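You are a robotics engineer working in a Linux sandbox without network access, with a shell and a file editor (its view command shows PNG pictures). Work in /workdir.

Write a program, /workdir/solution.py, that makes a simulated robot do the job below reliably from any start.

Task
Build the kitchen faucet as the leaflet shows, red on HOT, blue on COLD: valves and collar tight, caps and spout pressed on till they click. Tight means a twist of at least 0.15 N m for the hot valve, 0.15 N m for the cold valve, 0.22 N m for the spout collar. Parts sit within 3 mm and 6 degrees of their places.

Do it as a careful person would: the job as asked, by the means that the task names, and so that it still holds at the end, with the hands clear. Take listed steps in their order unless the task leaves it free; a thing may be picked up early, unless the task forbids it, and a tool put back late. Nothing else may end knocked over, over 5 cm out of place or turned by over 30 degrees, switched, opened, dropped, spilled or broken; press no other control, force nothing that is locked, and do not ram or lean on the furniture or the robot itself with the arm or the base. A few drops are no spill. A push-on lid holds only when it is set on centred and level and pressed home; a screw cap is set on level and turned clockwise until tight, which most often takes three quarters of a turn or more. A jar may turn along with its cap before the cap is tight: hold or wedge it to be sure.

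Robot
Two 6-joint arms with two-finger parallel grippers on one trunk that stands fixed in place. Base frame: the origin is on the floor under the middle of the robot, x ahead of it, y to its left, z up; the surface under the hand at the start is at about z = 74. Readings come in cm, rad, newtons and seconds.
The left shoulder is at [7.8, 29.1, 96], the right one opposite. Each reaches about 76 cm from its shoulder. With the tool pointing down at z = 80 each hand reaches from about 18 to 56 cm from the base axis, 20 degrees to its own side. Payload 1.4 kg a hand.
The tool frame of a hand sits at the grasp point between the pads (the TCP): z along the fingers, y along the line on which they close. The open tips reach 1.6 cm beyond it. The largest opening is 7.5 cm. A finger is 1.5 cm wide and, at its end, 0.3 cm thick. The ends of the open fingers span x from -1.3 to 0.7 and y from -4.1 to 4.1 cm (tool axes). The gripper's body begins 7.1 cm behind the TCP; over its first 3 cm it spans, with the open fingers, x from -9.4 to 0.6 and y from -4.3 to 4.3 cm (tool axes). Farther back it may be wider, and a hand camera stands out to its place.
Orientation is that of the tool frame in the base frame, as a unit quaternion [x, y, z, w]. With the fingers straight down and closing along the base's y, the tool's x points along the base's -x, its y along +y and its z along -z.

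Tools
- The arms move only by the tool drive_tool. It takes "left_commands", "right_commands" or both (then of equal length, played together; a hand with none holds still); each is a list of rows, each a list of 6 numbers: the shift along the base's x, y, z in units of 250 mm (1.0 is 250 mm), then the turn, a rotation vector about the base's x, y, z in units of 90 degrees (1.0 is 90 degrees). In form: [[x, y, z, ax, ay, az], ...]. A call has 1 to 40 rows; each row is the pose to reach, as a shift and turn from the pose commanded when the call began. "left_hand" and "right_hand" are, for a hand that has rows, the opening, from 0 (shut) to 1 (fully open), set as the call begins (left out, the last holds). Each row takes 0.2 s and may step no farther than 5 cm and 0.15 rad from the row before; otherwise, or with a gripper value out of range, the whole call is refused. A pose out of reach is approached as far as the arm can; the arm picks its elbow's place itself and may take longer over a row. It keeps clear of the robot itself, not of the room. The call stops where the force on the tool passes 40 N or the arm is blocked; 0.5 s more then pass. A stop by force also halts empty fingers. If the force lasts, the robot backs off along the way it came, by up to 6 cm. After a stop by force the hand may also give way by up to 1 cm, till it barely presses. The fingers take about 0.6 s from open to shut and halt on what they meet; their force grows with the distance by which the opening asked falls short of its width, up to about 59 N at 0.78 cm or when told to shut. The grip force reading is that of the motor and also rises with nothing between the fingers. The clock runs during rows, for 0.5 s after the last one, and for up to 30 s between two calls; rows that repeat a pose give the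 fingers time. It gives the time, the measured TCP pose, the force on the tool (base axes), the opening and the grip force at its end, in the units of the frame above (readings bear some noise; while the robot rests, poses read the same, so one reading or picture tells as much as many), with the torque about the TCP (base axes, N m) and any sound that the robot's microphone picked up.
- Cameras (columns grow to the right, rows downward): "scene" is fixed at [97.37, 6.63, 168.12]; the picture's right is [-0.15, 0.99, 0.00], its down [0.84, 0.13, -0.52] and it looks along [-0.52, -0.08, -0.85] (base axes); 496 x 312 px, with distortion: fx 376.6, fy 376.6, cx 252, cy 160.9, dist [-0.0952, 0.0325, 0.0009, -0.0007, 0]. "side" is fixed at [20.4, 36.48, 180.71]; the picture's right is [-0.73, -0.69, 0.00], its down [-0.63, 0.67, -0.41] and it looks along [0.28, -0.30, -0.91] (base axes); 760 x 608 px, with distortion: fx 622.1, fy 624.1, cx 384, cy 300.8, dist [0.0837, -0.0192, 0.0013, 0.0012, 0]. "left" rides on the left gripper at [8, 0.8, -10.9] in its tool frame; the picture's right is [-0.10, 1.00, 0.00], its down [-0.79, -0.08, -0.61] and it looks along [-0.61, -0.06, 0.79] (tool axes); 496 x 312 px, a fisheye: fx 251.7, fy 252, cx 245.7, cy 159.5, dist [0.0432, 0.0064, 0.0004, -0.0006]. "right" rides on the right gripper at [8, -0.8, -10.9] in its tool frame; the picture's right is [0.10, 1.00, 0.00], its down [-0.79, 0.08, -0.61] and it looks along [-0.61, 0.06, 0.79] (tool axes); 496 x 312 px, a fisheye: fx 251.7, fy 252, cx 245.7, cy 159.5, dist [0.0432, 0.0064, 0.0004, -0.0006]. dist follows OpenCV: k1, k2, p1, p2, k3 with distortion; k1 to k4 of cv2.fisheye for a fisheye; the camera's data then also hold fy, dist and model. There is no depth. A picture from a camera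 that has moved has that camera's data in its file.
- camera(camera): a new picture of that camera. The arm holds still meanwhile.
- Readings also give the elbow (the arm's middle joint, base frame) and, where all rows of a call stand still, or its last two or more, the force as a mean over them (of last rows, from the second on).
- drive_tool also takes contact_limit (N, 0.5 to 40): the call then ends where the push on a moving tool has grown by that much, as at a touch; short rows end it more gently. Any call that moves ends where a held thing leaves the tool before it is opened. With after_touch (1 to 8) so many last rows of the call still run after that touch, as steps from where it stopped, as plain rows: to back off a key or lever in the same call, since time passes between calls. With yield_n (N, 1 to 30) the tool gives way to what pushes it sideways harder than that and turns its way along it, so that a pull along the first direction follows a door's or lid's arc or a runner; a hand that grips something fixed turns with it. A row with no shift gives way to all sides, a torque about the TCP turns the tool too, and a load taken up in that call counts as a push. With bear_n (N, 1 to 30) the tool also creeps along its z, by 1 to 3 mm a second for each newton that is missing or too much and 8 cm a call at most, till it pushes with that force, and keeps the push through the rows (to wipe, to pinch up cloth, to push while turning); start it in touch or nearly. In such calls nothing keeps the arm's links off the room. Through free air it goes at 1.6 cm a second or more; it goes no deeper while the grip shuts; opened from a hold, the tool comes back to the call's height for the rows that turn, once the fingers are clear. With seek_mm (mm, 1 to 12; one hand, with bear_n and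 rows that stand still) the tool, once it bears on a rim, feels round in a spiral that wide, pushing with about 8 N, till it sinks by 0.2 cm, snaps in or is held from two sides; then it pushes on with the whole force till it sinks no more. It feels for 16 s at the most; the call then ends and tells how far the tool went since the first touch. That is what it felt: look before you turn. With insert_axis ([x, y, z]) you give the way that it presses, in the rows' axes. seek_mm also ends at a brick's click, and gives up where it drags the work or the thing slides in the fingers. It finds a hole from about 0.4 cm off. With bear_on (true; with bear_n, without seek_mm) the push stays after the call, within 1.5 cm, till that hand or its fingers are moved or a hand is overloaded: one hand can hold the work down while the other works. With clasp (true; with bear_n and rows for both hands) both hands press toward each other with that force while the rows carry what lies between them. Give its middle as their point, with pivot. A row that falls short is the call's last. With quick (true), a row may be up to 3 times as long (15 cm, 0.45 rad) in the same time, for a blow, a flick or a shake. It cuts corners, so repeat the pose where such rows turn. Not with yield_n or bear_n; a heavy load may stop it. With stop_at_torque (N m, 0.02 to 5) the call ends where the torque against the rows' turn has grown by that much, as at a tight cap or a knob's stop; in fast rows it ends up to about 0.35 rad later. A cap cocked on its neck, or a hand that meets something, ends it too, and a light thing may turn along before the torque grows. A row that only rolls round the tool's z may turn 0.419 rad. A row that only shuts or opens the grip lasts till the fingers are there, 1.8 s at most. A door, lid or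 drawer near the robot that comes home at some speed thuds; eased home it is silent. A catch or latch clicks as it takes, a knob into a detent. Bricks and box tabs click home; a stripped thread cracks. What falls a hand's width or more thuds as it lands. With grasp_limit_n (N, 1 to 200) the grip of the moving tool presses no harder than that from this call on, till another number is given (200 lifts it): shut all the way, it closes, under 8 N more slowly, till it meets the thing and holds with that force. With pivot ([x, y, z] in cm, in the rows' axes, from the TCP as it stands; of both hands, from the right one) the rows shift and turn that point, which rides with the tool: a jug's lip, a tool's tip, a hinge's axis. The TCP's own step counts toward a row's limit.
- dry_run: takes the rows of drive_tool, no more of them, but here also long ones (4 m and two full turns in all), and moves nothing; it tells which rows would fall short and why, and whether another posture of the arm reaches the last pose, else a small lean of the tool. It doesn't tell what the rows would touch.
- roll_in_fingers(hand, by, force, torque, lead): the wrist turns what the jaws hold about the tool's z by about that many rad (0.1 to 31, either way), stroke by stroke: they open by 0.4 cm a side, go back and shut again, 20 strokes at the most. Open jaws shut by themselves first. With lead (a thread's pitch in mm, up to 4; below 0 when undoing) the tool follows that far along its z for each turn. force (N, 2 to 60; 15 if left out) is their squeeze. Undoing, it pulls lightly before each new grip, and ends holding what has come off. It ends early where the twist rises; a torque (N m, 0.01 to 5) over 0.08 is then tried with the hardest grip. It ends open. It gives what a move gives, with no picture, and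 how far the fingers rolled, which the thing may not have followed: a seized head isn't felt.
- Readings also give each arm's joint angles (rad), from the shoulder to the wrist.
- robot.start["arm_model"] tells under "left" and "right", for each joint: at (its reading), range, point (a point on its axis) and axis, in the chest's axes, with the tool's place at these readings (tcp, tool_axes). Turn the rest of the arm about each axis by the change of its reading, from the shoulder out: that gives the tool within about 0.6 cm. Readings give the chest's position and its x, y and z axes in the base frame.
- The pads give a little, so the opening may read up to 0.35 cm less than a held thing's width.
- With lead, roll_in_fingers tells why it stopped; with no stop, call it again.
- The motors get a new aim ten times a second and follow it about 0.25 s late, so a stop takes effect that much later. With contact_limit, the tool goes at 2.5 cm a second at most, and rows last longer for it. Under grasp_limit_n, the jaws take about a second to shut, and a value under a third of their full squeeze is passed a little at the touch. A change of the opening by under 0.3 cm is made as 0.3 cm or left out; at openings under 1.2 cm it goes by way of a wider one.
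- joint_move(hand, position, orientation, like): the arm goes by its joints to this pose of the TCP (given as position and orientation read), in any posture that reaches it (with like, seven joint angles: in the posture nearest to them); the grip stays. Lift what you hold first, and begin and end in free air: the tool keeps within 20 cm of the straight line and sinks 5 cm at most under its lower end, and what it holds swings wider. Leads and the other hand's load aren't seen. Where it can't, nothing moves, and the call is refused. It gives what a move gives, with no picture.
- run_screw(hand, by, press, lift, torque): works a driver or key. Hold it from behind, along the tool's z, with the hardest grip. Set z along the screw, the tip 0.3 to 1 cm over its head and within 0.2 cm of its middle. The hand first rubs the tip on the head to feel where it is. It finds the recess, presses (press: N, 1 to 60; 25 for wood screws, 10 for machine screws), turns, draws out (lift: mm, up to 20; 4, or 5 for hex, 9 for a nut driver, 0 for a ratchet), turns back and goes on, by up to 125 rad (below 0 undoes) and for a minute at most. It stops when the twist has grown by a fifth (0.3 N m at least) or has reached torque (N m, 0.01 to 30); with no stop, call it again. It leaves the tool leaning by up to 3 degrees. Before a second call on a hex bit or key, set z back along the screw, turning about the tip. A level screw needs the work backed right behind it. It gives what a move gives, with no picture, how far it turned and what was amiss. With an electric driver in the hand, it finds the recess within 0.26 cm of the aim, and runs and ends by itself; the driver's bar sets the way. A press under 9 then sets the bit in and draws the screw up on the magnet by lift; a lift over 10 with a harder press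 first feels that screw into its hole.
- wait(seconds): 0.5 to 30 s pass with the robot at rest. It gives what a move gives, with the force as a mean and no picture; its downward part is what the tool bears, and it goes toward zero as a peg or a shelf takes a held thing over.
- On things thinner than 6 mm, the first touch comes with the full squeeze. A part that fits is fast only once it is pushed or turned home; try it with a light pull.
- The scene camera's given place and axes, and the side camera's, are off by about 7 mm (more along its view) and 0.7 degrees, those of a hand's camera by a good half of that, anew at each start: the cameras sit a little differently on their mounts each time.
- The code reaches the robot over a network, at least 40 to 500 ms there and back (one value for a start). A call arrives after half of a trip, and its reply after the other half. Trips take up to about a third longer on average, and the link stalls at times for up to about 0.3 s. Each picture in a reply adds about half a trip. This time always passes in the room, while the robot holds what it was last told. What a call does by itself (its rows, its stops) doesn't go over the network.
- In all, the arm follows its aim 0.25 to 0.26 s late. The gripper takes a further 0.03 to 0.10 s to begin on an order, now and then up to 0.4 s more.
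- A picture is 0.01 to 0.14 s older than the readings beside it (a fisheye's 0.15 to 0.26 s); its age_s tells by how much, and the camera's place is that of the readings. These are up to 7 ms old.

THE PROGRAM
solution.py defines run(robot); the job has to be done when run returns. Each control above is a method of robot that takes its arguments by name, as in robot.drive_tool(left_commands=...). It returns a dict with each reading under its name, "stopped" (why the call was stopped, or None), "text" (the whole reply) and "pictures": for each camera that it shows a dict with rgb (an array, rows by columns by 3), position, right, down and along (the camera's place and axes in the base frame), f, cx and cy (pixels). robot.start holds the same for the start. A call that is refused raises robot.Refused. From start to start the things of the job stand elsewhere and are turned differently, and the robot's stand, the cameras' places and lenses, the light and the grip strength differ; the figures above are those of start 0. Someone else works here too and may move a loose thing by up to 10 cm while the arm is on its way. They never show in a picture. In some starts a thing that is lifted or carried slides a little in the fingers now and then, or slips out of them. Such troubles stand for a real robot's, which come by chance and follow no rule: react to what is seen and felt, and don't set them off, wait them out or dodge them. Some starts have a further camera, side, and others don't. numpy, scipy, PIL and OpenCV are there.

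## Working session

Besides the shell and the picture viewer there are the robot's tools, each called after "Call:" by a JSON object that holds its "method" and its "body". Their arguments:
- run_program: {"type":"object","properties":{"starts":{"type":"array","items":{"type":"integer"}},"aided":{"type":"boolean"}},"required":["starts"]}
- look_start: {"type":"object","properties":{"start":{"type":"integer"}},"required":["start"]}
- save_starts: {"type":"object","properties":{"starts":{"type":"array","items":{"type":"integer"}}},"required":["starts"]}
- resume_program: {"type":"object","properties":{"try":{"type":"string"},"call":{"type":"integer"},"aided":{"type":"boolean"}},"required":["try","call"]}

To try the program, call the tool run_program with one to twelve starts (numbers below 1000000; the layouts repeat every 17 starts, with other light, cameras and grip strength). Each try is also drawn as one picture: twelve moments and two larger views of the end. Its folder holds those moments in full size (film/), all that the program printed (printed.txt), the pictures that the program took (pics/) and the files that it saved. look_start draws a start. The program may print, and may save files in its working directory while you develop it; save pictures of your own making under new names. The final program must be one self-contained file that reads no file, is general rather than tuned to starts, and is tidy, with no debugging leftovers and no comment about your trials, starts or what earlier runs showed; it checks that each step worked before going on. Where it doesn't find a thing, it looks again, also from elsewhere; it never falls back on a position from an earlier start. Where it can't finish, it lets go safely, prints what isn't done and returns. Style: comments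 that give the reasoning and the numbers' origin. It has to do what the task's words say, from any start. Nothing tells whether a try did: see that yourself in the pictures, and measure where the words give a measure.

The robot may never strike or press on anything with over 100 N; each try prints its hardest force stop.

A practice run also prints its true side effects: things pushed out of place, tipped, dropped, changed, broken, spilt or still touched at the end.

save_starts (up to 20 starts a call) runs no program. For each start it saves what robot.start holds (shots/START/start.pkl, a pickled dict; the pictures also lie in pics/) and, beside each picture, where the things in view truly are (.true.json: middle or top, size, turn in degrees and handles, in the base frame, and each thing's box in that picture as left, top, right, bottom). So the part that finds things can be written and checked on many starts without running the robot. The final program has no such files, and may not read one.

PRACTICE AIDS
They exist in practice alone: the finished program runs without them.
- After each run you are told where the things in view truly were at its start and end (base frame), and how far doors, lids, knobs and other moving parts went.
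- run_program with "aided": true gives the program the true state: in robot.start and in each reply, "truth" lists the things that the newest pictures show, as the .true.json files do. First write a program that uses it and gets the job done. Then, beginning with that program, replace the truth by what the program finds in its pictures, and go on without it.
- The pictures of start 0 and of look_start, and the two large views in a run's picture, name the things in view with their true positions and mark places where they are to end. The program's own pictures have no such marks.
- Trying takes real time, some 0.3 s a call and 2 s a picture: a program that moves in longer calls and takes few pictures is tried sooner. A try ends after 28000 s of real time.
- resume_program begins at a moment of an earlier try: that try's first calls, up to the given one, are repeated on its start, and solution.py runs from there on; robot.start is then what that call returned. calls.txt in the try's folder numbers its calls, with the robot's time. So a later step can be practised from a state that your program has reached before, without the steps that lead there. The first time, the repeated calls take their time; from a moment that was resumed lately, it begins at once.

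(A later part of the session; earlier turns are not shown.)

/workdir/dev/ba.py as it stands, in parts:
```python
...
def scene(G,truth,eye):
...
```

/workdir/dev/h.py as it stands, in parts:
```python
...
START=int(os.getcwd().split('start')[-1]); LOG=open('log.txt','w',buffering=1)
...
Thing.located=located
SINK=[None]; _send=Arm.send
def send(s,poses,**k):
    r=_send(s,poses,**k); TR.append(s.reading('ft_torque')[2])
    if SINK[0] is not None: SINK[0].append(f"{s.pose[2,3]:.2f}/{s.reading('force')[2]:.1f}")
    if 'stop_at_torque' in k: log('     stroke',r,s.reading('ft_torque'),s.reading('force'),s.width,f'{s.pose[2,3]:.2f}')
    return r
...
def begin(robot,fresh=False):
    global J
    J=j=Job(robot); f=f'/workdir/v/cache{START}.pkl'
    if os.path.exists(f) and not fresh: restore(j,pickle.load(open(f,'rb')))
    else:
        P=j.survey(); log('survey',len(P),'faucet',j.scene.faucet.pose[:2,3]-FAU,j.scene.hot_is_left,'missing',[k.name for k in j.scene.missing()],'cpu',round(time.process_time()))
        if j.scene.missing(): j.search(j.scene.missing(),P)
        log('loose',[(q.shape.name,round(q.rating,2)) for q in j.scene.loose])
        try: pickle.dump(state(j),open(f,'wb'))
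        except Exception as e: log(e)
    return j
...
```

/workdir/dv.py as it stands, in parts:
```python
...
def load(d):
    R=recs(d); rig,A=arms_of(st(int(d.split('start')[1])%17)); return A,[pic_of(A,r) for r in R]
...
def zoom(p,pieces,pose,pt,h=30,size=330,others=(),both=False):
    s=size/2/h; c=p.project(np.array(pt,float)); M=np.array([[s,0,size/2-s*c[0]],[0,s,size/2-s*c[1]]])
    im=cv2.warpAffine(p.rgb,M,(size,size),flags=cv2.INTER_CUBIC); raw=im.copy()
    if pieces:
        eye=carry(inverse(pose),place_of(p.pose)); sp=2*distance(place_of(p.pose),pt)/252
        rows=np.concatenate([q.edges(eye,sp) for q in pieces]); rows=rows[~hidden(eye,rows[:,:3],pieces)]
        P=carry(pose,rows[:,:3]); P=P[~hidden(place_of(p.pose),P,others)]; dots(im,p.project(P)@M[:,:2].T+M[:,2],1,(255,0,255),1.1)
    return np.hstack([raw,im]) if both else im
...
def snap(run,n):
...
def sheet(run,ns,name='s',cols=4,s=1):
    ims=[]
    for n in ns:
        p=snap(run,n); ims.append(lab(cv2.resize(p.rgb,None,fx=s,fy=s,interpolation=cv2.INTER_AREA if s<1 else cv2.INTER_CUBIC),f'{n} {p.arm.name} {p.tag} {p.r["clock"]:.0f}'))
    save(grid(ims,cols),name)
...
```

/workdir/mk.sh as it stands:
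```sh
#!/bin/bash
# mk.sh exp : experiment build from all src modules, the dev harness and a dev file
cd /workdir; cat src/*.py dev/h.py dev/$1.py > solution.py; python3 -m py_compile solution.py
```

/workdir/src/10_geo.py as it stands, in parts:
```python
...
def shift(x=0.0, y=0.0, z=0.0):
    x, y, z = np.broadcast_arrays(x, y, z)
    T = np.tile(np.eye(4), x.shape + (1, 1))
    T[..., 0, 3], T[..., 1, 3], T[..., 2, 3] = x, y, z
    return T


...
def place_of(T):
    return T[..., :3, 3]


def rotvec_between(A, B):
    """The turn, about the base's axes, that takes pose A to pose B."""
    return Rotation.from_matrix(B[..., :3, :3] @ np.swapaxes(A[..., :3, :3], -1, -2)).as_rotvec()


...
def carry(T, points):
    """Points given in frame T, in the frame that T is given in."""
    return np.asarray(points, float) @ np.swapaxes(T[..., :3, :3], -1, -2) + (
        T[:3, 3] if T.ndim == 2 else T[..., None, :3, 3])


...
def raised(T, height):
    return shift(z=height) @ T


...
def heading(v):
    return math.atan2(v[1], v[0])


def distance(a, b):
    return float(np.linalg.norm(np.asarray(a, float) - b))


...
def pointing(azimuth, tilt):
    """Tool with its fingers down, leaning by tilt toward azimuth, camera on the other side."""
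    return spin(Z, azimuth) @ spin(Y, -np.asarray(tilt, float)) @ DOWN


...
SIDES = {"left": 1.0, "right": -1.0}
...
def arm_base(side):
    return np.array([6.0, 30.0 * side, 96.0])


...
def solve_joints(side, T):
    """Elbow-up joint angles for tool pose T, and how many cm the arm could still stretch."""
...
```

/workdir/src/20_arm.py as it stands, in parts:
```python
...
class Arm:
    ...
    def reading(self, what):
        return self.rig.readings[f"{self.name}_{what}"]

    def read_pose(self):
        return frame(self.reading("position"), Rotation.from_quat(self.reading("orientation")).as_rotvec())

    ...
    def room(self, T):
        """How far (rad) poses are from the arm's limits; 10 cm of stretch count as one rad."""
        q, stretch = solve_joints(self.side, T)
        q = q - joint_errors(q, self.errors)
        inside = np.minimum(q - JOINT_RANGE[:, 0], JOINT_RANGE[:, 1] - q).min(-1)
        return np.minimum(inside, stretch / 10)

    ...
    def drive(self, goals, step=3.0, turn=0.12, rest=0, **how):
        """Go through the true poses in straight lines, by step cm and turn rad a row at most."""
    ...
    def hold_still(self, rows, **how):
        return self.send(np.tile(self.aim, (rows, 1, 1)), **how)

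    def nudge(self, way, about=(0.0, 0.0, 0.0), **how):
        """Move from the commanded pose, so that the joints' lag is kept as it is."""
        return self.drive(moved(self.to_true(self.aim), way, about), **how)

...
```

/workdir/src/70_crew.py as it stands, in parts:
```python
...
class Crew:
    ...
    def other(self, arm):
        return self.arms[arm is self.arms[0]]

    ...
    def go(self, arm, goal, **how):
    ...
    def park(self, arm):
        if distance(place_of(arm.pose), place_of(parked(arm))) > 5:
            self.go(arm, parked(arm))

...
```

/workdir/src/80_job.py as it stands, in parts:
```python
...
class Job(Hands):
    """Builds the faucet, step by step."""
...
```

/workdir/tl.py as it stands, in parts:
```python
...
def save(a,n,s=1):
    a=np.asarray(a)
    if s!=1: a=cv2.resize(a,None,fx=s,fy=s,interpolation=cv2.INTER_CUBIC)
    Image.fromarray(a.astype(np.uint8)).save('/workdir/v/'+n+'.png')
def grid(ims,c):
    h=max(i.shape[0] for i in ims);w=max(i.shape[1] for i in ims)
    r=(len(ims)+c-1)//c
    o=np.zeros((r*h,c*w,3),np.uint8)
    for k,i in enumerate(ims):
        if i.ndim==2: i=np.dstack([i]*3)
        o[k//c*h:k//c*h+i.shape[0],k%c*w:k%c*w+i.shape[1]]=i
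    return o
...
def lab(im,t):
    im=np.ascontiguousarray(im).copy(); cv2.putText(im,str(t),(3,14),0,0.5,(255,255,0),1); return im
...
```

View /workdir/v/s.png

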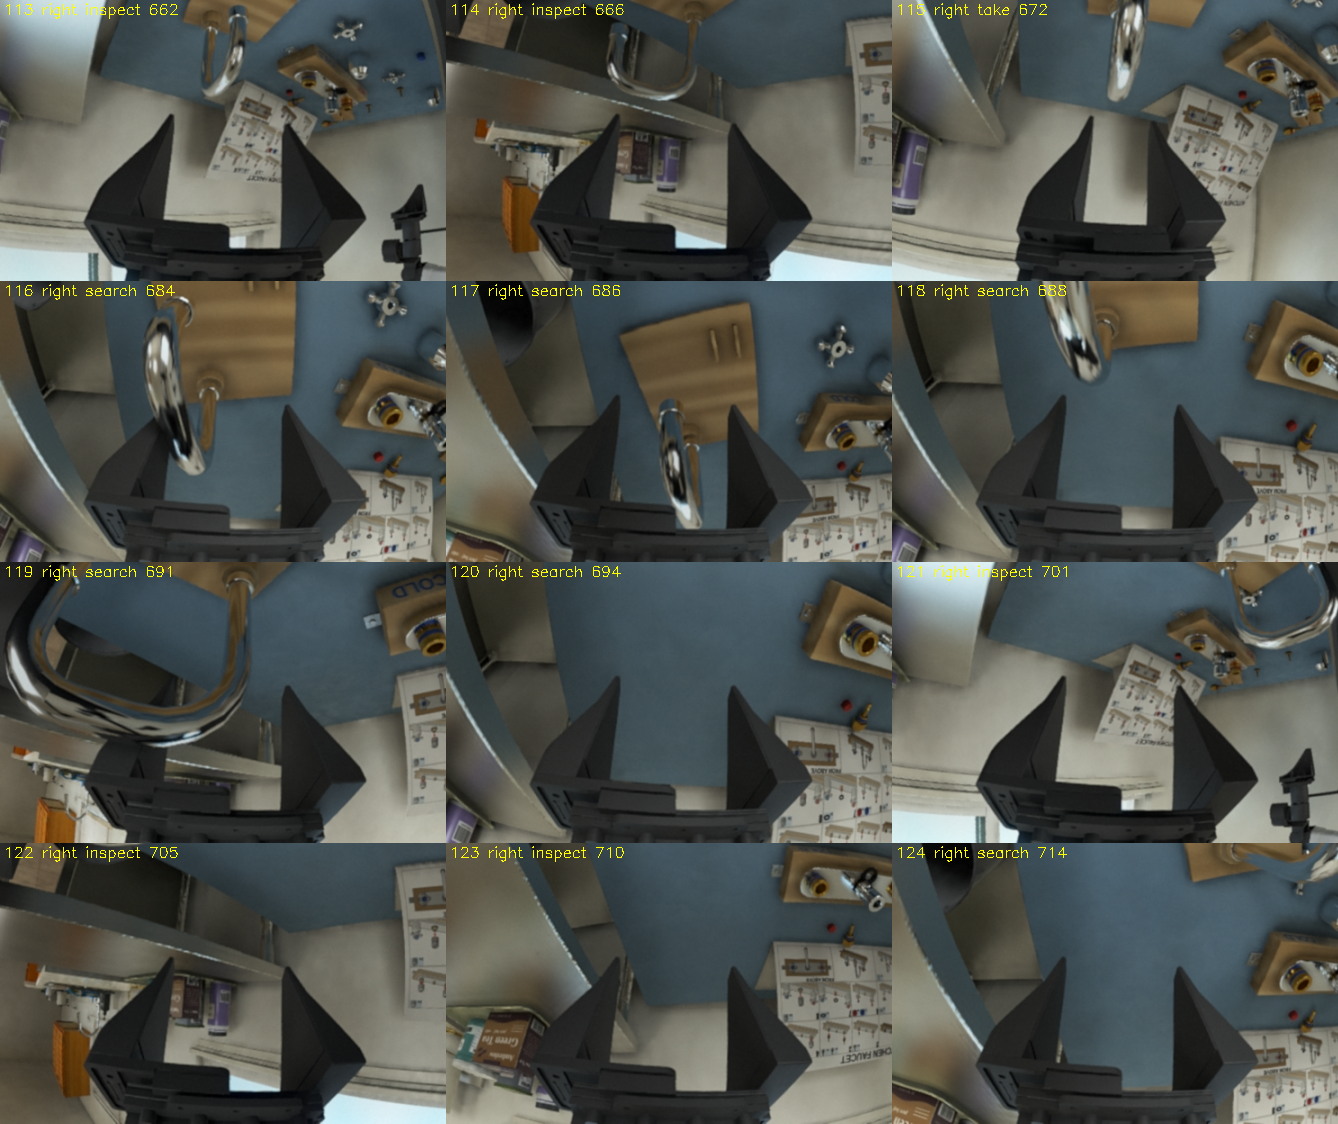

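```bash
cd /workdir
cat > dev/g2.py <<'E'

@guarded
def run(robot):
    j=begin(robot); rng=np.random.default_rng(START); out=[]
    for arm in j.arms:
        j.park(j.other(arm))
        for k in range(12):
            tilt=(0,.3,.65)[k%3]
            p=carry(j.scene.faucet.pose,(rng.uniform(-3,3),arm.side*rng.uniform(0,10),90))
            goal=shift(*p)@pointing(heading(p-arm_base(arm.side))+rng.uniform(-.5,.5),tilt)
            j.go(arm,raised(goal,1.5)); arm.drive(goal,step=.8)
            gain,rest=[(.8,0),(.5,0),(.8,3),(1.0,0)][k//3]
            e=[np.r_[place_of(arm.pose)-place_of(goal),np.degrees(rotvec_between(goal,arm.pose))]]
            arm.hold_still(3); e.append(np.r_[place_of(arm.pose)-place_of(goal),np.degrees(rotvec_between(goal,arm.pose))])
            for i in range(6):
                arm.nudge(gain*(place_of(goal)-place_of(arm.pose)),gain*rotvec_between(arm.pose,goal),rest=rest)
                e.append(np.r_[place_of(arm.pose)-place_of(goal),np.degrees(rotvec_between(goal,arm.pose))])
            out.append((arm.name,tilt,gain,rest,np.array(e),place_of(arm.aim)-place_of(arm.read_pose())))
    pickle.dump(out,open('out.pkl','wb'))
E
./mk.sh g2
```

```text
(no output)
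```

Call:
{"method": "run_program", "body": {"starts": [3,4], "aided": true}}

```text
start 3: the program ran to its end; ended at 5 s after 2 calls; force stops 0; side effects: none; picture: runs/020_start3/film.png
truly, at the start (base frame, cm): jumper washer middle [31.3, 25.9, 75.4], turned 54.0 degrees; valve shroud middle [55.0, 32.6, 76.6], turned 117.0 degrees; cross handle middle [24.3, -9.7, 74.8], turned -111.0 degrees; jumper washer middle [30.1, 1.4, 75.4], turned 74.0 degrees; valve shroud middle [34.6, 12.1, 76.6], turned 67.0 degrees; cross handle middle [21.6, 1.7, 74.8], turned 96.0 degrees; spout seal middle [38.1, -37.6, 74.2], turned 96.0 degrees; hot valve middle [23.2, 32.3, 75.3], turned -88.0 degrees; hot index cap middle [52.9, 2.0, 74.8], turned -111.0 degrees; cold valve middle [18.9, 23.2, 75.3], turned -172.0 degrees; cold index cap middle [55.4, -3.6, 74.8], turned 75.0 degrees; spout collar middle [24.8, 11.1, 75.7], turned -111.0 degrees; swan neck spout middle [50.4, -33.5, 83.5], turned -69.0 degrees; spout board middle [48.5, -31.0, 75.6], turned -69.0 degrees; valve board middle [46.5, 24.0, 75.2], turned -90.0 degrees
truly, at the end (base frame, cm): jumper washer middle [31.3, 25.9, 75.4], turned 54.0 degrees; valve shroud middle [55.0, 32.6, 76.6], turned 117.0 degrees; cross handle middle [24.3, -9.7, 74.8], turned -111.0 degrees; jumper washer middle [30.1, 1.4, 75.4], turned 74.0 degrees; valve shroud middle [34.6, 12.1, 76.6], turned 67.0 degrees; cross handle middle [21.6, 1.7, 74.8], turned 96.0 degrees; spout seal middle [38.1, -37.6, 74.2], turned 96.0 degrees; hot valve middle [23.2, 32.3, 75.3], turned -88.0 degrees; hot index cap middle [52.9, 2.0, 74.8], turned -111.0 degrees; cold valve middle [18.9, 23.2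, 75.3], turned -172.0 degrees; cold index cap middle [55.4, -3.6, 74.8], turned 75.0 degrees; spout collar middle [24.8, 11.1, 75.7], turned -111.0 degrees; swan neck spout middle [50.4, -33.5, 83.5], turned -69.0 degrees; faucet leaflet middle [70.6, 2.7, 87.3], turned -93.0 degrees; valve board middle [46.5, 24.0, 75.2], turned -90.0 degrees; spout board middle [48.5, -31.0, 75.6], turned -69.0 degrees
1520, in go
    self.insist(arm.drive(poses, step=3.6, turn=0.14, **how))
    ~~~~~~~~~~~^^^^^^^^^^^^^^^^^^^^^^^^^^^^^^^^^^^^^^^^^^^^^^
  File "solution.py", line 1510, in insist
    raise Setback(self.rig.readings["stopped"] or "a pose was out of reach")
<run_path>.Setback: a pose was out of reach

start 4: the program ran to its end; ended at 148 s after 111 calls; force stops 0; side effects: none; picture: runs/020_start4/film.png
truly, at the start (base frame, cm): jumper washer middle [42.2, 32.3, 75.4], turned -42.0 degrees; valve shroud middle [20.2, 29.6, 76.6], turned -154.0 degrees; cross handle middle [30.8, -10.5, 74.8], turned 91.0 degrees; jumper washer middle [29.0, 23.8, 75.4], turned 175.0 degrees; valve shroud middle [33.4, 0.0, 76.6], turned -96.0 degrees; cross handle middle [28.7, 13.7, 74.8], turned 176.0 degrees; spout seal middle [25.0, -2.7, 74.2], turned -153.0 degrees; hot valve middle [61.9, 40.0, 75.3], turned 169.0 degrees; hot index cap middle [56.9, 5.2, 74.8], turned -58.0 degrees; cold valve middle [58.5, 11.2, 75.3], turned -167.0 degrees; cold index cap middle [20.2, 7.6, 74.8], turned -137.0 degrees; spout collar middle [55.1, 20.5, 75.7], turned -83.0 degrees; swan neck spout middle [39.9, -31.2, 83.5], turned -75.0 degrees; spout board middle [38.3, -28.5, 75.6], turned -75.0 degrees; valve board middle [53.6, 34.4, 75.2], turned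 -105.0 degrees
truly, at the end (base frame, cm): jumper washer middle [42.2, 32.3, 75.4], turned -42.0 degrees; valve shroud middle [20.2, 29.6, 76.6], turned -154.0 degrees; cross handle middle [30.8, -10.5, 74.8], turned 91.0 degrees; jumper washer middle [29.0, 23.8, 75.4], turned 175.0 degrees; valve shroud middle [33.4, 0.0, 76.6], turned -96.0 degrees; cross handle middle [28.7, 13.7, 74.8], turned 176.0 degrees; spout seal middle [25.0, -2.7, 74.2], turned -153.0 degrees; hot valve middle [61.9, 40.0, 75.3], turned 169.0 degrees; hot index cap middle [56.9, 5.2, 74.8], turned -58.0 degrees; cold valve middle [58.5, 11.2, 75.3], turned -167.0 degrees; cold index cap middle [20.2, 7.6, 74.8], turned -137.0 degrees; spout collar middle [55.1, 20.5, 75.7], turned -83.0 degrees; swan neck spout middle [39.9, -31.2, 83.5], turned -75.0 degrees; faucet leaflet middle [72.1, 11.6, 87.3], turned -94.0 degrees; spout board middle [38.3, -28.5, 75.6], turned -75.0 degrees; valve board middle [53.6, 34.4, 75.2], turned -105.0 degrees
1520, in go
    self.insist(arm.drive(poses, step=3.6, turn=0.14, **how))
    ~~~~~~~~~~~^^^^^^^^^^^^^^^^^^^^^^^^^^^^^^^^^^^^^^^^^^^^^^
  File "solution.py", line 1510, in insist
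    raise Setback(self.rig.readings["stopped"] or "a pose was out of reach")
<run_path>.Setback: a pose was out of reach
```

```bash
cd /workdir && python3 - <<E
s=open('dev/g2.py').read()
s=s.replace("""            p=carry(j.scene.faucet.pose,(rng.uniform(-3,3),arm.side*rng.uniform(0,10),90))
            goal=shift(*p)@pointing(heading(p-arm_base(arm.side))+rng.uniform(-.5,.5),tilt)
""","""            while True:
                p=carry(j.scene.faucet.pose,(rng.uniform(-3,3),arm.side*rng.uniform(0,10),85))
                goal=shift(*p)@pointing(heading(p-arm_base(arm.side))+rng.uniform(-.5,.5),tilt)
                if arm.room(raised(goal,2.5))>.1: break
                tilt+=.01
""")
open('dev/g2.py','w').write(s)
E
./mk.sh g2
```

```text
(no output)
```

Call:
{"method": "run_program", "body": {"starts": [3], "aided": true}}

```text
start 3: the program ran to its end; ended at 240 s after 218 calls; force stops 0; side effects: none; picture: runs/021_start3/film.png
truly, at the start (base frame, cm): jumper washer middle [31.3, 25.9, 75.4], turned 54.0 degrees; valve shroud middle [55.0, 32.6, 76.6], turned 117.0 degrees; cross handle middle [24.3, -9.7, 74.8], turned -111.0 degrees; jumper washer middle [30.1, 1.4, 75.4], turned 74.0 degrees; valve shroud middle [34.6, 12.1, 76.6], turned 67.0 degrees; cross handle middle [21.6, 1.7, 74.8], turned 96.0 degrees; spout seal middle [38.1, -37.6, 74.2], turned 96.0 degrees; hot valve middle [23.2, 32.3, 75.3], turned -88.0 degrees; hot index cap middle [52.9, 2.0, 74.8], turned -111.0 degrees; cold valve middle [18.9, 23.2, 75.3], turned -172.0 degrees; cold index cap middle [55.4, -3.6, 74.8], turned 75.0 degrees; spout collar middle [24.8, 11.1, 75.7], turned -111.0 degrees; swan neck spout middle [50.4, -33.5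, 83.5], turned -69.0 degrees; spout board middle [48.5, -31.0, 75.6], turned -69.0 degrees; valve board middle [46.5, 24.0, 75.2], turned -90.0 degrees
truly, at the end (base frame, cm): jumper washer middle [31.3, 25.9, 75.4], turned 54.0 degrees; valve shroud middle [55.0, 32.6, 76.6], turned 117.0 degrees; cross handle middle [24.3, -9.7, 74.8], turned -111.0 degrees; jumper washer middle [30.1, 1.4, 75.4], turned 74.0 degrees; valve shroud middle [34.6, 12.1, 76.6], turned 67.0 degrees; cross handle middle [21.6, 1.7, 74.8], turned 96.0 degrees; spout seal middle [38.1, -37.6, 74.2], turned 96.0 degrees; hot valve middle [23.2, 32.3, 75.3], turned -88.0 degrees; hot index cap middle [52.9, 2.0, 74.8], turned -111.0 degrees; cold valve middle [18.9, 23.2, 75.3], turned -172.0 degrees; cold index cap middle [55.4, -3.6, 74.8], turned 75.0 degrees; spout collar middle [24.8, 11.1, 75.7], turned -111.0 degrees; swan neck spout middle [50.4, -33.5, 83.5], turned -69.0 degrees; spout board middle [48.5, -31.0, 75.6], turned -69.0 degrees; faucet leaflet middle [70.6, 2.7, 87.3], turned -93.0 degrees; valve board middle [46.5, 24.0, 75.2], turned -90.0 degrees
```

```bash
cd /workdir && python3 - <<E
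import pickle,numpy as np
np.set_printoptions(precision=1,suppress=True,linewidth=200)
for n,t,g,r,e,lag in pickle.load(open('runs/021_start3/out.pkl','rb')):
    print(n[0],round(t,2),g,r,'|',' '.join('(%.1f %.1f %.1f)'%tuple(10*v[:3]) for v in e),'deg',np.linalg.norm(e[[0,3,7],3:],axis=1),'lag',10*lag)
E
```

```text
l 0.03 0.8 0 | (-1.5 0.7 -1.5) (-1.5 0.8 -1.6) (0.3 -0.2 0.1) (0.6 -0.4 0.5) (0.3 0.2 0.6) (-0.4 0.7 -0.6) (-0.5 0.7 -0.7) (0.9 -0.8 1.1) deg [0.5 0.2 0.3] lag [-0.1 -0.4  0.3]
l 0.3 0.8 0 | (-0.2 -0.3 2.0) (-0.4 -0.0 1.5) (-0.6 0.1 -0.1) (-0.6 0.1 -1.9) (0.7 -0.4 -0.3) (1.6 -0.9 3.2) (-1.3 1.4 -2.5) (0.7 -0.7 1.1) deg [0.5 0.2 0.3] lag [-0.4  0.8 -1.1]
l 0.65 0.8 0 | (-0.5 0.3 0.8) (-0.6 0.4 0.7) (-1.1 -0.3 -1.0) (-0.3 0.4 -1.0) (0.5 0.8 -0.6) (0.1 0.1 -0.5) (1.0 -0.1 0.7) (0.1 -0.9 1.0) deg [0.5 0.2 0.2] lag [-0.2  0.1  0.1]
l 0.06 0.5 0 | (-0.6 0.2 1.8) (-0.7 0.3 1.6) (0.8 -0.6 0.6) (0.3 -0.1 0.1) (0.1 0.2 -0.2) (-1.1 1.6 -2.4) (-1.0 0.4 -1.8) (0.5 -0.5 0.4) deg [0.2 0.2 0.3] lag [ 0.1 -0.2  0.6]
l 0.3 0.5 0 | (-0.5 0.5 1.0) (-0.5 0.6 1.0) (-0.5 0.6 0.9) (-1.3 -0.2 -0.7) (0.1 -0.2 -0.3) (0.1 -0.2 -0.4) (-0.5 -0.4 -1.0) (0.3 -1.1 -0.0) deg [0.5 0.3 0.2] lag [0.7 1.1 0.2]
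l 0.65 0.5 0 | (0.2 0.9 1.2) (-0.3 1.2 0.8) (-0.5 0.8 -0.7) (-0.0 -0.0 0.3) (0.1 -0.2 -0.5) (0.1 -0.1 -0.3) (-0.0 -0.3 -0.3) (-0.2 -0.7 0.0) deg [0.4 0.2 0.4] lag [0.3 0.2 0.1]
l 0.02 0.8 3 | (-0.3 0.3 1.9) (-0.4 0.4 1.8) (-0.1 0.3 0.3) (-0.8 -0.0 -1.0) (1.2 -1.2 -0.0) (0.3 0.1 0.2) (0.4 -0.0 0.2) (-0.8 0.8 -1.1) deg [0.7 0.2 0.5] lag [ 0.2 -0.1 -0. ]
l 0.3 0.8 3 | (-1.2 -0.0 0.3) (-1.0 -0.2 0.5) (-0.7 0.1 -2.0) (0.6 -0.1 -0.7) (1.0 0.2 1.4) (0.1 0.9 0.4) (1.2 -0.4 2.1) (0.1 0.1 -0.0) deg [0.6 0.2 0.2] lag [-1.2 -0.3 -1.5]
l 0.65 0.8 3 | (-0.1 0.3 1.2) (-0.1 0.4 1.1) (-0.2 0.8 -0.6) (0.6 -0.2 -0.0) (-1.0 -0.8 -0.3) (0.4 -0.7 0.9) (-1.0 0.7 -1.0) (0.3 -0.2 -0.3) deg [0.6 0.3 0.2] lag [ 0.5 -0.   0. ]
l 0 1.0 0 | (-0.5 0.1 1.8) (-0.5 0.1 1.7) (-0.4 0.1 -0.4) (-0.4 0.1 -0.4) (-0.0 0.3 -2.4) (0.7 -0.1 -0.3) (0.8 -0.2 -0.1) (-0.8 0.3 2.3) deg [0.3 0.2 0.3] lag [ 0.6 -0.4 -0.6]
l 0.3 1.0 0 | (0.4 0.6 2.8) (-0.3 0.7 2.2) (-0.5 0.2 -0.8) (-0.2 0.7 -1.6) (2.1 -0.6 1.7) (-0.6 1.5 -1.9) (-0.9 -0.7 -0.9) (0.1 -0.3 0.6) deg [0.6 0.3 0.2] lag [ 0.2 -1.1  0.6]
l 0.65 1.0 0 | (-0.9 -0.6 2.0) (-0.9 -0.5 1.9) (0.7 0.6 -0.4) (-0.1 0.6 -1.1) (0.9 -0.3 0.4) (0.6 0.4 0.3) (0.1 -0.5 0.1) (0.2 -0.1 0.0) deg [0.7 0.3 0.1] lag [-1.7 -0.1 -1.5]
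r 0 0.8 0 | (-0.9 0.4 1.0) (-1.0 0.3 0.9) (-0.6 -0.1 -0.5) (-0.9 0.1 -0.9) (0.7 0.4 0.2) (1.1 -0.4 1.4) (-0.4 -0.9 -1.3) (-0.7 -0.1 -1.4) deg [0.3 0.2 0.3] lag [1.3 0.3 1.7]
r 0.3 0.8 0 | (-0.5 0.9 1.3) (-0.6 0.9 1.2) (-0.5 -0.3 -0.5) (0.5 -0.3 -0.3) (0.0 -0.5 -1.2) (1.2 0.7 0.8) (-1.0 -0.4 -0.7) (-0.6 -0.8 -0.9) deg [0.4 0.5 0.3] lag [0.8 0.7 1.4]
r 0.65 0.8 0 | (-1.0 -1.0 1.1) (-1.1 -1.1 1.0) (-1.3 0.0 -1.3) (0.2 0.6 -0.4) (0.2 0.1 -0.3) (0.0 0.3 -0.6) (1.3 0.8 1.1) (0.8 0.3 0.4) deg [0.3 0.3 0.2] lag [-0.5 -1.  -0.2]
r 0 0.5 0 | (0.4 -0.5 1.8) (0.3 -0.5 1.8) (-0.7 -0.1 0.4) (-0.4 -0.0 -0.0) (-0.4 -0.0 -0.1) (-0.3 0.3 -0.5) (0.0 -0.5 -0.4) (0.7 0.3 0.8) deg [0.2 0.2 0.2] lag [-0.2 -0.1 -1.4]
r 0.3 0.5 0 | (-0.1 -0.9 1.4) (-0.2 -0.9 1.3) (-0.3 -0.5 0.5) (-1.1 0.2 -2.0) (-0.1 0.9 -1.1) (0.1 0.4 -1.0) (-0.0 0.4 -0.5) (0.2 -0.3 -0.6) deg [0.4 0.1 0.1] lag [ 0.5 -0.   1.8]
r 0.65 0.5 0 | (-0.0 -0.2 1.5) (-0.3 -0.3 1.2) (-0.4 -0.2 1.1) (-0.5 1.1 0.1) (-0.9 0.1 -0.5) (-0.7 0.2 -0.8) (-0.8 0.1 -0.8) (-0.2 -0.5 -0.7) deg [0.2 0.2 0.1] lag [ 1.8 -0.1  0.5]
r 0 0.8 3 | (1.2 -0.3 1.6) (1.2 -0.3 1.6) (-0.1 0.3 -0.8) (-1.6 -0.5 -2.2) (1.0 0.8 1.4) (0.2 -0.3 0.6) (0.2 -0.3 0.6) (0.2 -0.1 0.5) deg [0.5 0.2 0.1] lag [-1.2  0.1 -1.4]
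r 0.3 0.8 3 | (-0.8 -0.3 2.5) (-0.9 -0.3 2.4) (-0.5 -0.6 0.0) (-0.6 -0.8 -1.6) (2.1 1.0 0.2) (0.5 0.6 -0.9) (-0.4 0.0 -0.9) (-0.2 -0.1 -0.9) deg [0.4 0.1 0.2] lag [-0.1 -0.1  1.4]
r 0.65 0.8 3 | (-1.7 -0.9 1.1) (-1.8 -1.0 1.0) (-0.4 0.3 -0.2) (-0.3 0.3 -0.2) (2.0 0.0 0.1) (0.1 0.5 -0.6) (0.1 -0.0 -0.1) (-0.6 0.5 -0.6) deg [0.4 0.1 0.2] lag [ 0.9 -0.6  0.3]
r 0 1.0 0 | (-0.5 0.4 1.8) (-0.6 0.3 1.8) (-0.1 0.3 -1.3) (-1.0 -1.1 -2.0) (1.1 0.7 1.3) (0.1 -0.1 0.0) (-0.0 -0.1 0.0) (0.2 -0.3 0.1) deg [0.3 0.2 0.3] lag [0.1 0.2 0.1]
r 0.3 1.0 0 | (-1.1 -0.7 1.7) (-1.2 -0.8 1.6) (-0.3 -0.7 -1.0) (0.3 0.1 -0.4) (0.0 0.9 -0.5) (-0.1 0.2 -0.5) (0.5 0.4 -0.5) (0.8 0.2 0.4) deg [0.5 0.3 0.3] lag [-0.2 -0.4  0.8]
r 0.65 1.0 0 | (-2.2 0.2 0.4) (-2.3 0.1 0.3) (-0.8 -0.3 -1.4) (1.4 0.5 0.4) (0.5 0.4 -0.0) (0.5 0.3 -0.0) (-0.1 0.2 -0.0) (-0.0 -0.7 0.4) deg [0.4 0.2 0.3] lag [ 0.9 -0.6  0.3]
```

```bash
cd /workdir && python3 - <<E
s=open('dev/h.py').read()
s=s.replace("""    r=_send(s,poses,**k); TR.append""","""    a0=s.aim; r=_send(s,poses,**k)
    pickle.dump(dict(n=NC[0],ctx=CTX[0],arm=s.name,a0=a0,aim=poses[-1],rows=len(poses),k=k,ok=r,read=s.read_pose(),true=s.pose,q=s.reading('joint angles'),f=s.reading('force'),t=s.reading('ft_torque'),w=s.width,clock=s.rig.readings['clock']),TRACE); TRACE.flush()
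    TR.append""")
s=s.replace("SINK=[None];","TRACE=open('trace.pkl','wb'); SINK=[None];")
s=s.replace("    J=j=Job(robot);","    pickle.dump({k:v for k,v in robot.start.items()},open('start.pkl','wb'))\n    J=j=Job(robot);")
open('dev/h.py','w').write(s)
E
cat >> dv.py <<'E'
def trace(run):
    f=open(glob.glob(f'/workdir/runs/{run}')[0]+'/trace.pkl','rb'); out=[]
    while True:
        try: out.append(pickle.load(f))
        except Exception: return out
E
./mk.sh g2
```

```text
(no output)
```

Call:
{"method": "run_program", "body": {"starts": [3], "aided": true}}

```text
start 3: the program ran to its end; ended at 241 s after 218 calls; force stops 0; side effects: none; picture: runs/022_start3/film.png
truly, at the start (base frame, cm): jumper washer middle [31.3, 25.9, 75.4], turned 54.0 degrees; valve shroud middle [55.0, 32.6, 76.6], turned 117.0 degrees; cross handle middle [24.3, -9.7, 74.8], turned -111.0 degrees; jumper washer middle [30.1, 1.4, 75.4], turned 74.0 degrees; valve shroud middle [34.6, 12.1, 76.6], turned 67.0 degrees; cross handle middle [21.6, 1.7, 74.8], turned 96.0 degrees; spout seal middle [38.1, -37.6, 74.2], turned 96.0 degrees; hot valve middle [23.2, 32.3, 75.3], turned -88.0 degrees; hot index cap middle [52.9, 2.0, 74.8], turned -111.0 degrees; cold valve middle [18.9, 23.2, 75.3], turned -172.0 degrees; cold index cap middle [55.4, -3.6, 74.8], turned 75.0 degrees; spout collar middle [24.8, 11.1, 75.7], turned -111.0 degrees; swan neck spout middle [50.4, -33.5, 83.5], turned -69.0 degrees; spout board middle [48.5, -31.0, 75.6], turned -69.0 degrees; valve board middle [46.5, 24.0, 75.2], turned -90.0 degrees
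truly, at the end (base frame, cm): jumper washer middle [31.3, 25.9, 75.4], turned 54.0 degrees; valve shroud middle [55.0, 32.6, 76.6], turned 117.0 degrees; cross handle middle [24.3, -9.7, 74.8], turned -111.0 degrees; jumper washer middle [30.1, 1.4, 75.4], turned 74.0 degrees; valve shroud middle [34.6, 12.1, 76.6], turned 67.0 degrees; cross handle middle [21.6, 1.7, 74.8], turned 96.0 degrees; spout seal middle [38.1, -37.6, 74.2], turned 96.0 degrees; hot valve middle [23.2, 32.3, 75.3], turned -88.0 degrees; hot index cap middle [52.9, 2.0, 74.8], turned -111.0 degrees; cold valve middle [18.9, 23.2, 75.3], turned -172.0 degrees; cold index cap middle [55.4, -3.6, 74.8], turned 75.0 degrees; spout collar middle [24.8, 11.1, 75.7], turned -111.0 degrees; swan neck spout middle [50.4, -33.5, 83.5], turned -69.0 degrees; spout board middle [48.5, -31.0, 75.6], turned -69.0 degrees; faucet leaflet middle [70.6, 2.7, 87.3], turned -93.0 degrees; valve board middle [46.5, 24.0, 75.2], turned -90.0 degrees
```

```bash
cd /workdir && python3 - <<E
from dv import *
np.set_printoptions(precision=1,suppress=True,linewidth=200)
T=trace('022_start3'); print(T[5]['q'],T[5]['read'])
last=None
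for t in T[1:46]:
    s=SIDES[t['arm']]; qa=solve_joints(s,t['aim'])[0]; qr=solve_joints(s,t['read'])[0]; q=np.delete(t['q'],2)
    if last is not None: print(t['rows'],'daim',1e3*(qa-last[0]),'dq',1e3*(q-last[2]),'lag',1e3*(qa-q),1e3*(qa-qr))
    last=qa,qr,q
E
```

```text
[0.735, 1.051, 0.0, 0.761, 1.271, 1.578, 0.031] [[-0.8  0.6  0.  41. ]
 [ 0.6  0.8 -0.  -1.6]
 [-0.1  0.  -1.  84.9]
 [ 0.   0.   0.   1. ]]
2 daim [  0.   -3.1  65.4 -62.3   0.    0. ] dq [  2.  -6.  84. -67.   0.   0.] lag [ 0.2 -5.8  2.9 -5.6 -0.  -6.1] [ 0.4 -6.6  5.  -6.8  1.3 -6.7]
3 daim [0. 0. 0. 0. 0. 0.] dq [0. 0. 0. 0. 0. 0.] lag [ 0.2 -5.8  2.9 -5.6 -0.  -6.1] [ 0.6 -6.1  3.6 -6.   1.3 -6.6]
1 daim [ 0.5 -4.9  2.9 -4.8  1.  -5.3] dq [ 2. -1. -7.  0.  0. -5.] lag [ -1.3  -9.6  12.9 -10.4   1.   -6.3] [-0.6 -8.6 11.4 -9.7  1.3 -6.4]
1 daim [-0.9 -2.9  6.7 -3.9  0.2 -0.9] dq [-2.  0.  2. -1.  0. -2.] lag [ -0.2 -12.6  17.5 -13.2   1.2  -5.3] [  0.9 -10.4  14.6 -11.3   1.6  -5. ]
1 daim [ 1.1 -2.   3.9 -2.1  0.3  1. ] dq [ 0. -7. 12. -6.  0.  0.] lag [ 0.9 -7.6  9.5 -9.3  1.5 -4.3] [ 0.2 -6.2  5.7 -6.6  1.8 -5.7]
1 daim [-0.3  2.8 -6.2  3.2  0.2 -0.4] dq [ 0.  1. -3.  0.  0.  0.] lag [ 0.6 -5.8  6.3 -6.   1.8 -4.7] [ 1.1 -8.2 12.1 -9.3  1.4 -4.9]
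1 daim [ 0.6 -1.   3.7 -1.4 -0.3  0.6] dq [ 0. -1.  0.  0.  0.  0.] lag [ 1.2 -5.7 10.  -7.4  1.5 -4.1] [  0.7  -9.6  17.2 -11.8   1.   -5.3]
1 daim [-0.2 -1.2  4.8 -2.2 -0.4 -0.2] dq [ 0. -6. 17. -7.  0.  0.] lag [ 1.  -1.  -2.2 -2.7  1.1 -4.3] [ 0.9 -2.2 -2.4 -2.6  0.3 -5.1]
4 daim [ -54.4 -330.3  533.  -461.    69.4  220.9] dq [ -56. -326.  527. -459.   61.  206.] lag [ 2.6 -5.3  3.8 -4.7  9.5 10.6] [ 2.4 -5.9  5.8 -6.8  8.4  8.4]
2 daim [  0.   15.1  35.5 -50.6   0.    0. ] dq [  0.   9.  32. -49.   0.   2.] lag [ 2.6  0.8  7.3 -6.2  9.5  8.6] [ 3.1  1.7  4.7 -3.5 10.2  7.2]
3 daim [0. 0. 0. 0. 0. 0.] dq [0. 0. 1. 0. 0. 0.] lag [ 2.6  0.8  6.3 -6.2  9.5  8.6] [ 2.6 -0.1  6.5 -6.2  9.1  6.7]
1 daim [ 2.1  0.   5.1 -4.8  7.3  5.4] dq [ 2.  0.  7. -5.  9. 11.] lag [ 2.7  0.8  4.4 -6.   7.7  3. ] [ 1.8  0.1  5.4 -7.2  6.2  2.5]
1 daim [-0.2  0.1  0.3 -1.9 -0.9 -2.3] dq [0. 2. 0. 0. 0. 0.] lag [ 2.5 -1.1  4.7 -8.   6.9  0.7] [ 2.1  1.5  2.  -5.9  7.6  2.4]
1 daim [ 0.2  1.1 -2.6  0.7  0.9 -0.6] dq [ 0.  0. -1.  0.  0.  0.] lag [ 2.6  0.   3.  -7.3  7.8  0.2] [ 2.1  0.8  4.3 -9.2  6.4 -0.1]
1 daim [ 0.  -0.4  1.3 -2.5 -0.8 -2.1] dq [ 0.  0. -6.  0.  1. -2.] lag [ 2.7 -0.3 10.3 -9.8  6.   0.1] [  3.6  -0.2  10.9 -11.9   6.1  -0.5]
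1 daim [ 1.2 -0.8  5.4 -2.6 -0.4 -0.8] dq [ 1.  0. 14. -8.  2.  2.] lag [ 2.9 -1.1  1.8 -4.4  3.6 -2.7] [ 2.8 -0.5  2.3 -5.4  5.3 -1.5]
1 daim [-0.4 -0.5 -5.7  4.6 -0.7 -1. ] dq [ 0.  0. -3.  1.  0.  0.] lag [ 2.5 -1.6 -0.9 -0.8  2.9 -3.7] [ 2.6 -0.8 -0.8 -1.9  3.5 -4. ]
3 daim [  23.1 -128.8  252.5 -473.3   26.7  -93.7] dq [  23. -128.  253. -469.   23.  -89.] lag [ 2.5 -2.4 -1.4 -5.1  6.6 -8.3] [ 1.9 -2.1 -1.4 -5.   7.  -7.3]
2 daim [  0.   23.4  26.6 -49.9   0.    0. ] dq [  0.  19.  21. -47.   0.   0.] lag [ 2.5  2.   4.2 -8.   6.6 -8.3] [ 2.1  1.7  3.6 -7.8  5.9 -8.4]
3 daim [0. 0. 0. 0. 0. 0.] dq [0. 0. 0. 1. 0. 0.] lag [ 2.5  2.   4.2 -9.   6.6 -8.3] [ 2.2  2.2  2.8 -7.4  5.9 -8.4]
1 daim [ 1.7  1.8  2.2 -6.   4.7 -6.7] dq [  2.   6.   0.  -3.   5. -11.] lag [  2.2  -2.2   6.4 -12.    6.3  -4.1] [ 1.9 -2.4  4.8 -9.7  5.9 -4.8]
1 daim [ 0.2 -3.3  2.1 -3.   1.   1.5] dq [ 0.  0.  5. -7.  2.  0.] lag [ 2.4 -5.6  3.5 -7.9  5.3 -2.6] [ 2.7 -4.7  3.  -6.7  8.4 -2.4]
1 daim [ 0.7 -2.5 -1.   1.8  2.2  2.2] dq [ 2. -2. -2.  2.  0.  0.] lag [ 1.1 -6.   4.4 -8.1  7.5 -0.3] [ 0.9 -7.1  5.8 -8.   6.5 -1.3]
1 daim [-1.4 -2.5  2.  -0.6 -1.1  1.4] dq [-2. -5.  4. -2.  0.  4.] lag [ 1.7 -3.5  2.4 -6.7  6.4 -3. ] [ 2.1 -4.3  2.9 -6.1  6.6 -1.7]
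1 daim [ 0.7  1.7 -1.9  1.4 -0.1 -0.1] dq [2. 1. 0. 0. 0. 0.] lag [ 0.4 -2.8  0.6 -5.4  6.2 -3. ] [ 1.2 -2.6  0.6 -4.4  5.5 -3. ]
1 daim [-0.6  1.7 -2.2  1.6 -0.9 -1.1] dq [0. 0. 0. 0. 0. 0.] lag [-0.2 -1.1 -1.7 -3.8  5.3 -4.1] [ 0.6 -0.7 -1.5 -3.1  4.5 -4.1]
5 daim [ -62.2  289.7 -663.8  967.5  -96.4   72.9] dq [ -61.  280. -655.  956.  -89.   68.] lag [ -1.4   8.6 -10.5   7.7  -2.1   0.8] [ -1.4  10.7 -13.7  10.7  -1.5  -0.3]
2 daim [  0.    7.6  45.8 -53.4   0.   -0. ] dq [  0.  10.  39. -48.   0.   1.] lag [-1.4  6.3 -3.7  2.3 -2.1 -0.2] [-0.4  5.8 -3.6  1.  -1.5  0.7]
3 daim [0. 0. 0. 0. 0. 0.] dq [0. 0. 2. 0. 0. 0.] lag [-1.4  6.3 -5.7  2.3 -2.1 -0.2] [-0.3  6.4 -5.5  2.3 -1.5  0.7]
1 daim [-0.2  3.2 -2.8  1.3 -0.8  0.4] dq [ 0.  0.  3. -2.  0.  0.] lag [ -1.6   9.5 -11.4   5.6  -2.9   0.2] [-0.8  8.1 -8.7  3.7 -1.5  0.3]
1 daim [-0.3  2.4 -3.   1.3 -0.4 -0. ] dq [0. 2. 0. 0. 0. 0.] lag [ -1.9  10.  -14.4   6.9  -3.3   0.1] [ -1.1  10.1 -13.7   7.5  -1.9   0.2]
1 daim [-0.3  2.2 -4.   2.6 -0.4 -0. ] dq [  0.  16. -28.  15.   1.  -1.] lag [-2.2 -3.8  9.6 -5.5 -4.7  1.1] [-2.4 -3.4  9.5 -6.8 -4.2  1.2]
1 daim [-0.8 -5.6  9.6 -5.9 -1.3  0.5] dq [-4. -2. 12. -7. -5.  1.] lag [ 1.  -7.4  7.2 -4.4 -1.   0.6] [ 1.  -5.5  4.4 -4.1 -1.9  1.9]
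1 daim [ 1.3 -3.9  2.3 -1.6  0.5  0.6] dq [ 2. -4.  6. -3.  2. -1.] lag [ 0.3 -7.3  3.5 -3.  -2.5  2.1] [ 0.1 -5.7  1.5 -0.6 -3.2  0.3]
1 daim [ 0.2 -2.  -0.3  1.  -0.4 -0.5] dq [ 2.  0. -4.  2.  0.  1.] lag [-1.5 -9.4  7.1 -4.  -2.9  0.6] [-1.1 -9.2  6.9 -4.  -3.7  0.3]
2 daim [   9.  -301.2  465.2 -399.2   37.8  -53.9] dq [   8. -305.  470. -400.   31.  -45.] lag [-0.5 -5.5  2.3 -3.2  3.8 -8.3] [-0.1 -6.1  2.9 -3.1  4.  -7.5]
2 daim [  0.   18.   33.1 -51.1   0.    0. ] dq [ -2.  12.  33. -51.   0.  -3.] lag [ 1.5  0.4  2.4 -3.3  3.8 -5.3] [ 0.5  1.1  1.2 -2.8  1.9 -5.9]
3 daim [0. 0. 0. 0. 0. 0.] dq [0. 0. 3. 0. 0. 0.] lag [ 1.5  0.4 -0.6 -3.3  3.8 -5.3] [ 1.1  0.9 -0.8 -4.2  3.7 -5.7]
1 daim [ 0.5  0.4 -0.4 -2.   1.8 -2.9] dq [0. 0. 0. 0. 0. 0.] lag [ 2.   0.9 -0.9 -5.3  5.6 -8.2] [ 1.6  1.3 -1.2 -6.2  5.5 -8.6]
1 daim [ 0.5  0.4 -0.4 -2.   1.8 -2.9] dq [  0.   2.   4. -10.   2.  -6.] lag [ 2.5 -0.7 -5.3  2.6  5.4 -5. ] [ 1.  -1.2 -2.6  1.4  5.2 -7.6]
1 daim [-0.  -1.  -0.9  2.8  0.8 -1. ] dq [ 2. -2.  1.  0.  0.  2.] lag [ 0.5  0.3 -7.2  5.4  6.2 -8. ] [ 0.9 -0.6 -7.   5.7  6.  -9.2]
1 daim [-0.1 -0.2 -2.7  3.6  0.8 -1.3] dq [ 0.  0. -1.  0.  0. -2.] lag [ 0.4  0.1 -8.9  9.   7.  -7.2] [ 1.6 -0.8 -8.6  9.3  8.8 -9.6]
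1 daim [ 0.3 -0.2 -2.1  3.6  1.8 -0.8] dq [ 0.  0. -2.  2.  0. -3.] lag [ 0.7 -0.1 -9.  10.6  8.8 -5.1] [  0.4   0.5 -11.2  12.7   8.9  -3.6]
1 daim [-0.4  0.6 -2.4  3.6  0.9  2.6] dq [ 0.  0. -4.  3.  4.  0.] lag [ 0.3  0.5 -7.4 11.1  5.8 -2.5] [ 0.6 -0.9 -5.   8.2  6.  -1.8]
```

```bash
cd /workdir && python3 - <<E
from dv import *
ims=[]
for n in (33,34,39,40,43,44,83,84,109,110,111,112):
    p=snap('019_start4',n); S=p.S
    t=[t for t in p.truth if t['name']==('spout seal' if n<50 else 'spout collar')]
    c=carry(S.faucet.pose,(0,0,81.5 if n<50 else 82.5))
    ims.append(lab(zoom(p,None,None,c,h=55,size=330),f'{n} {p.arm.name} {distance(place_of(p.pose),c):.0f}'))
save(grid(ims,4),'s')
E
```

```text
(no output)
```

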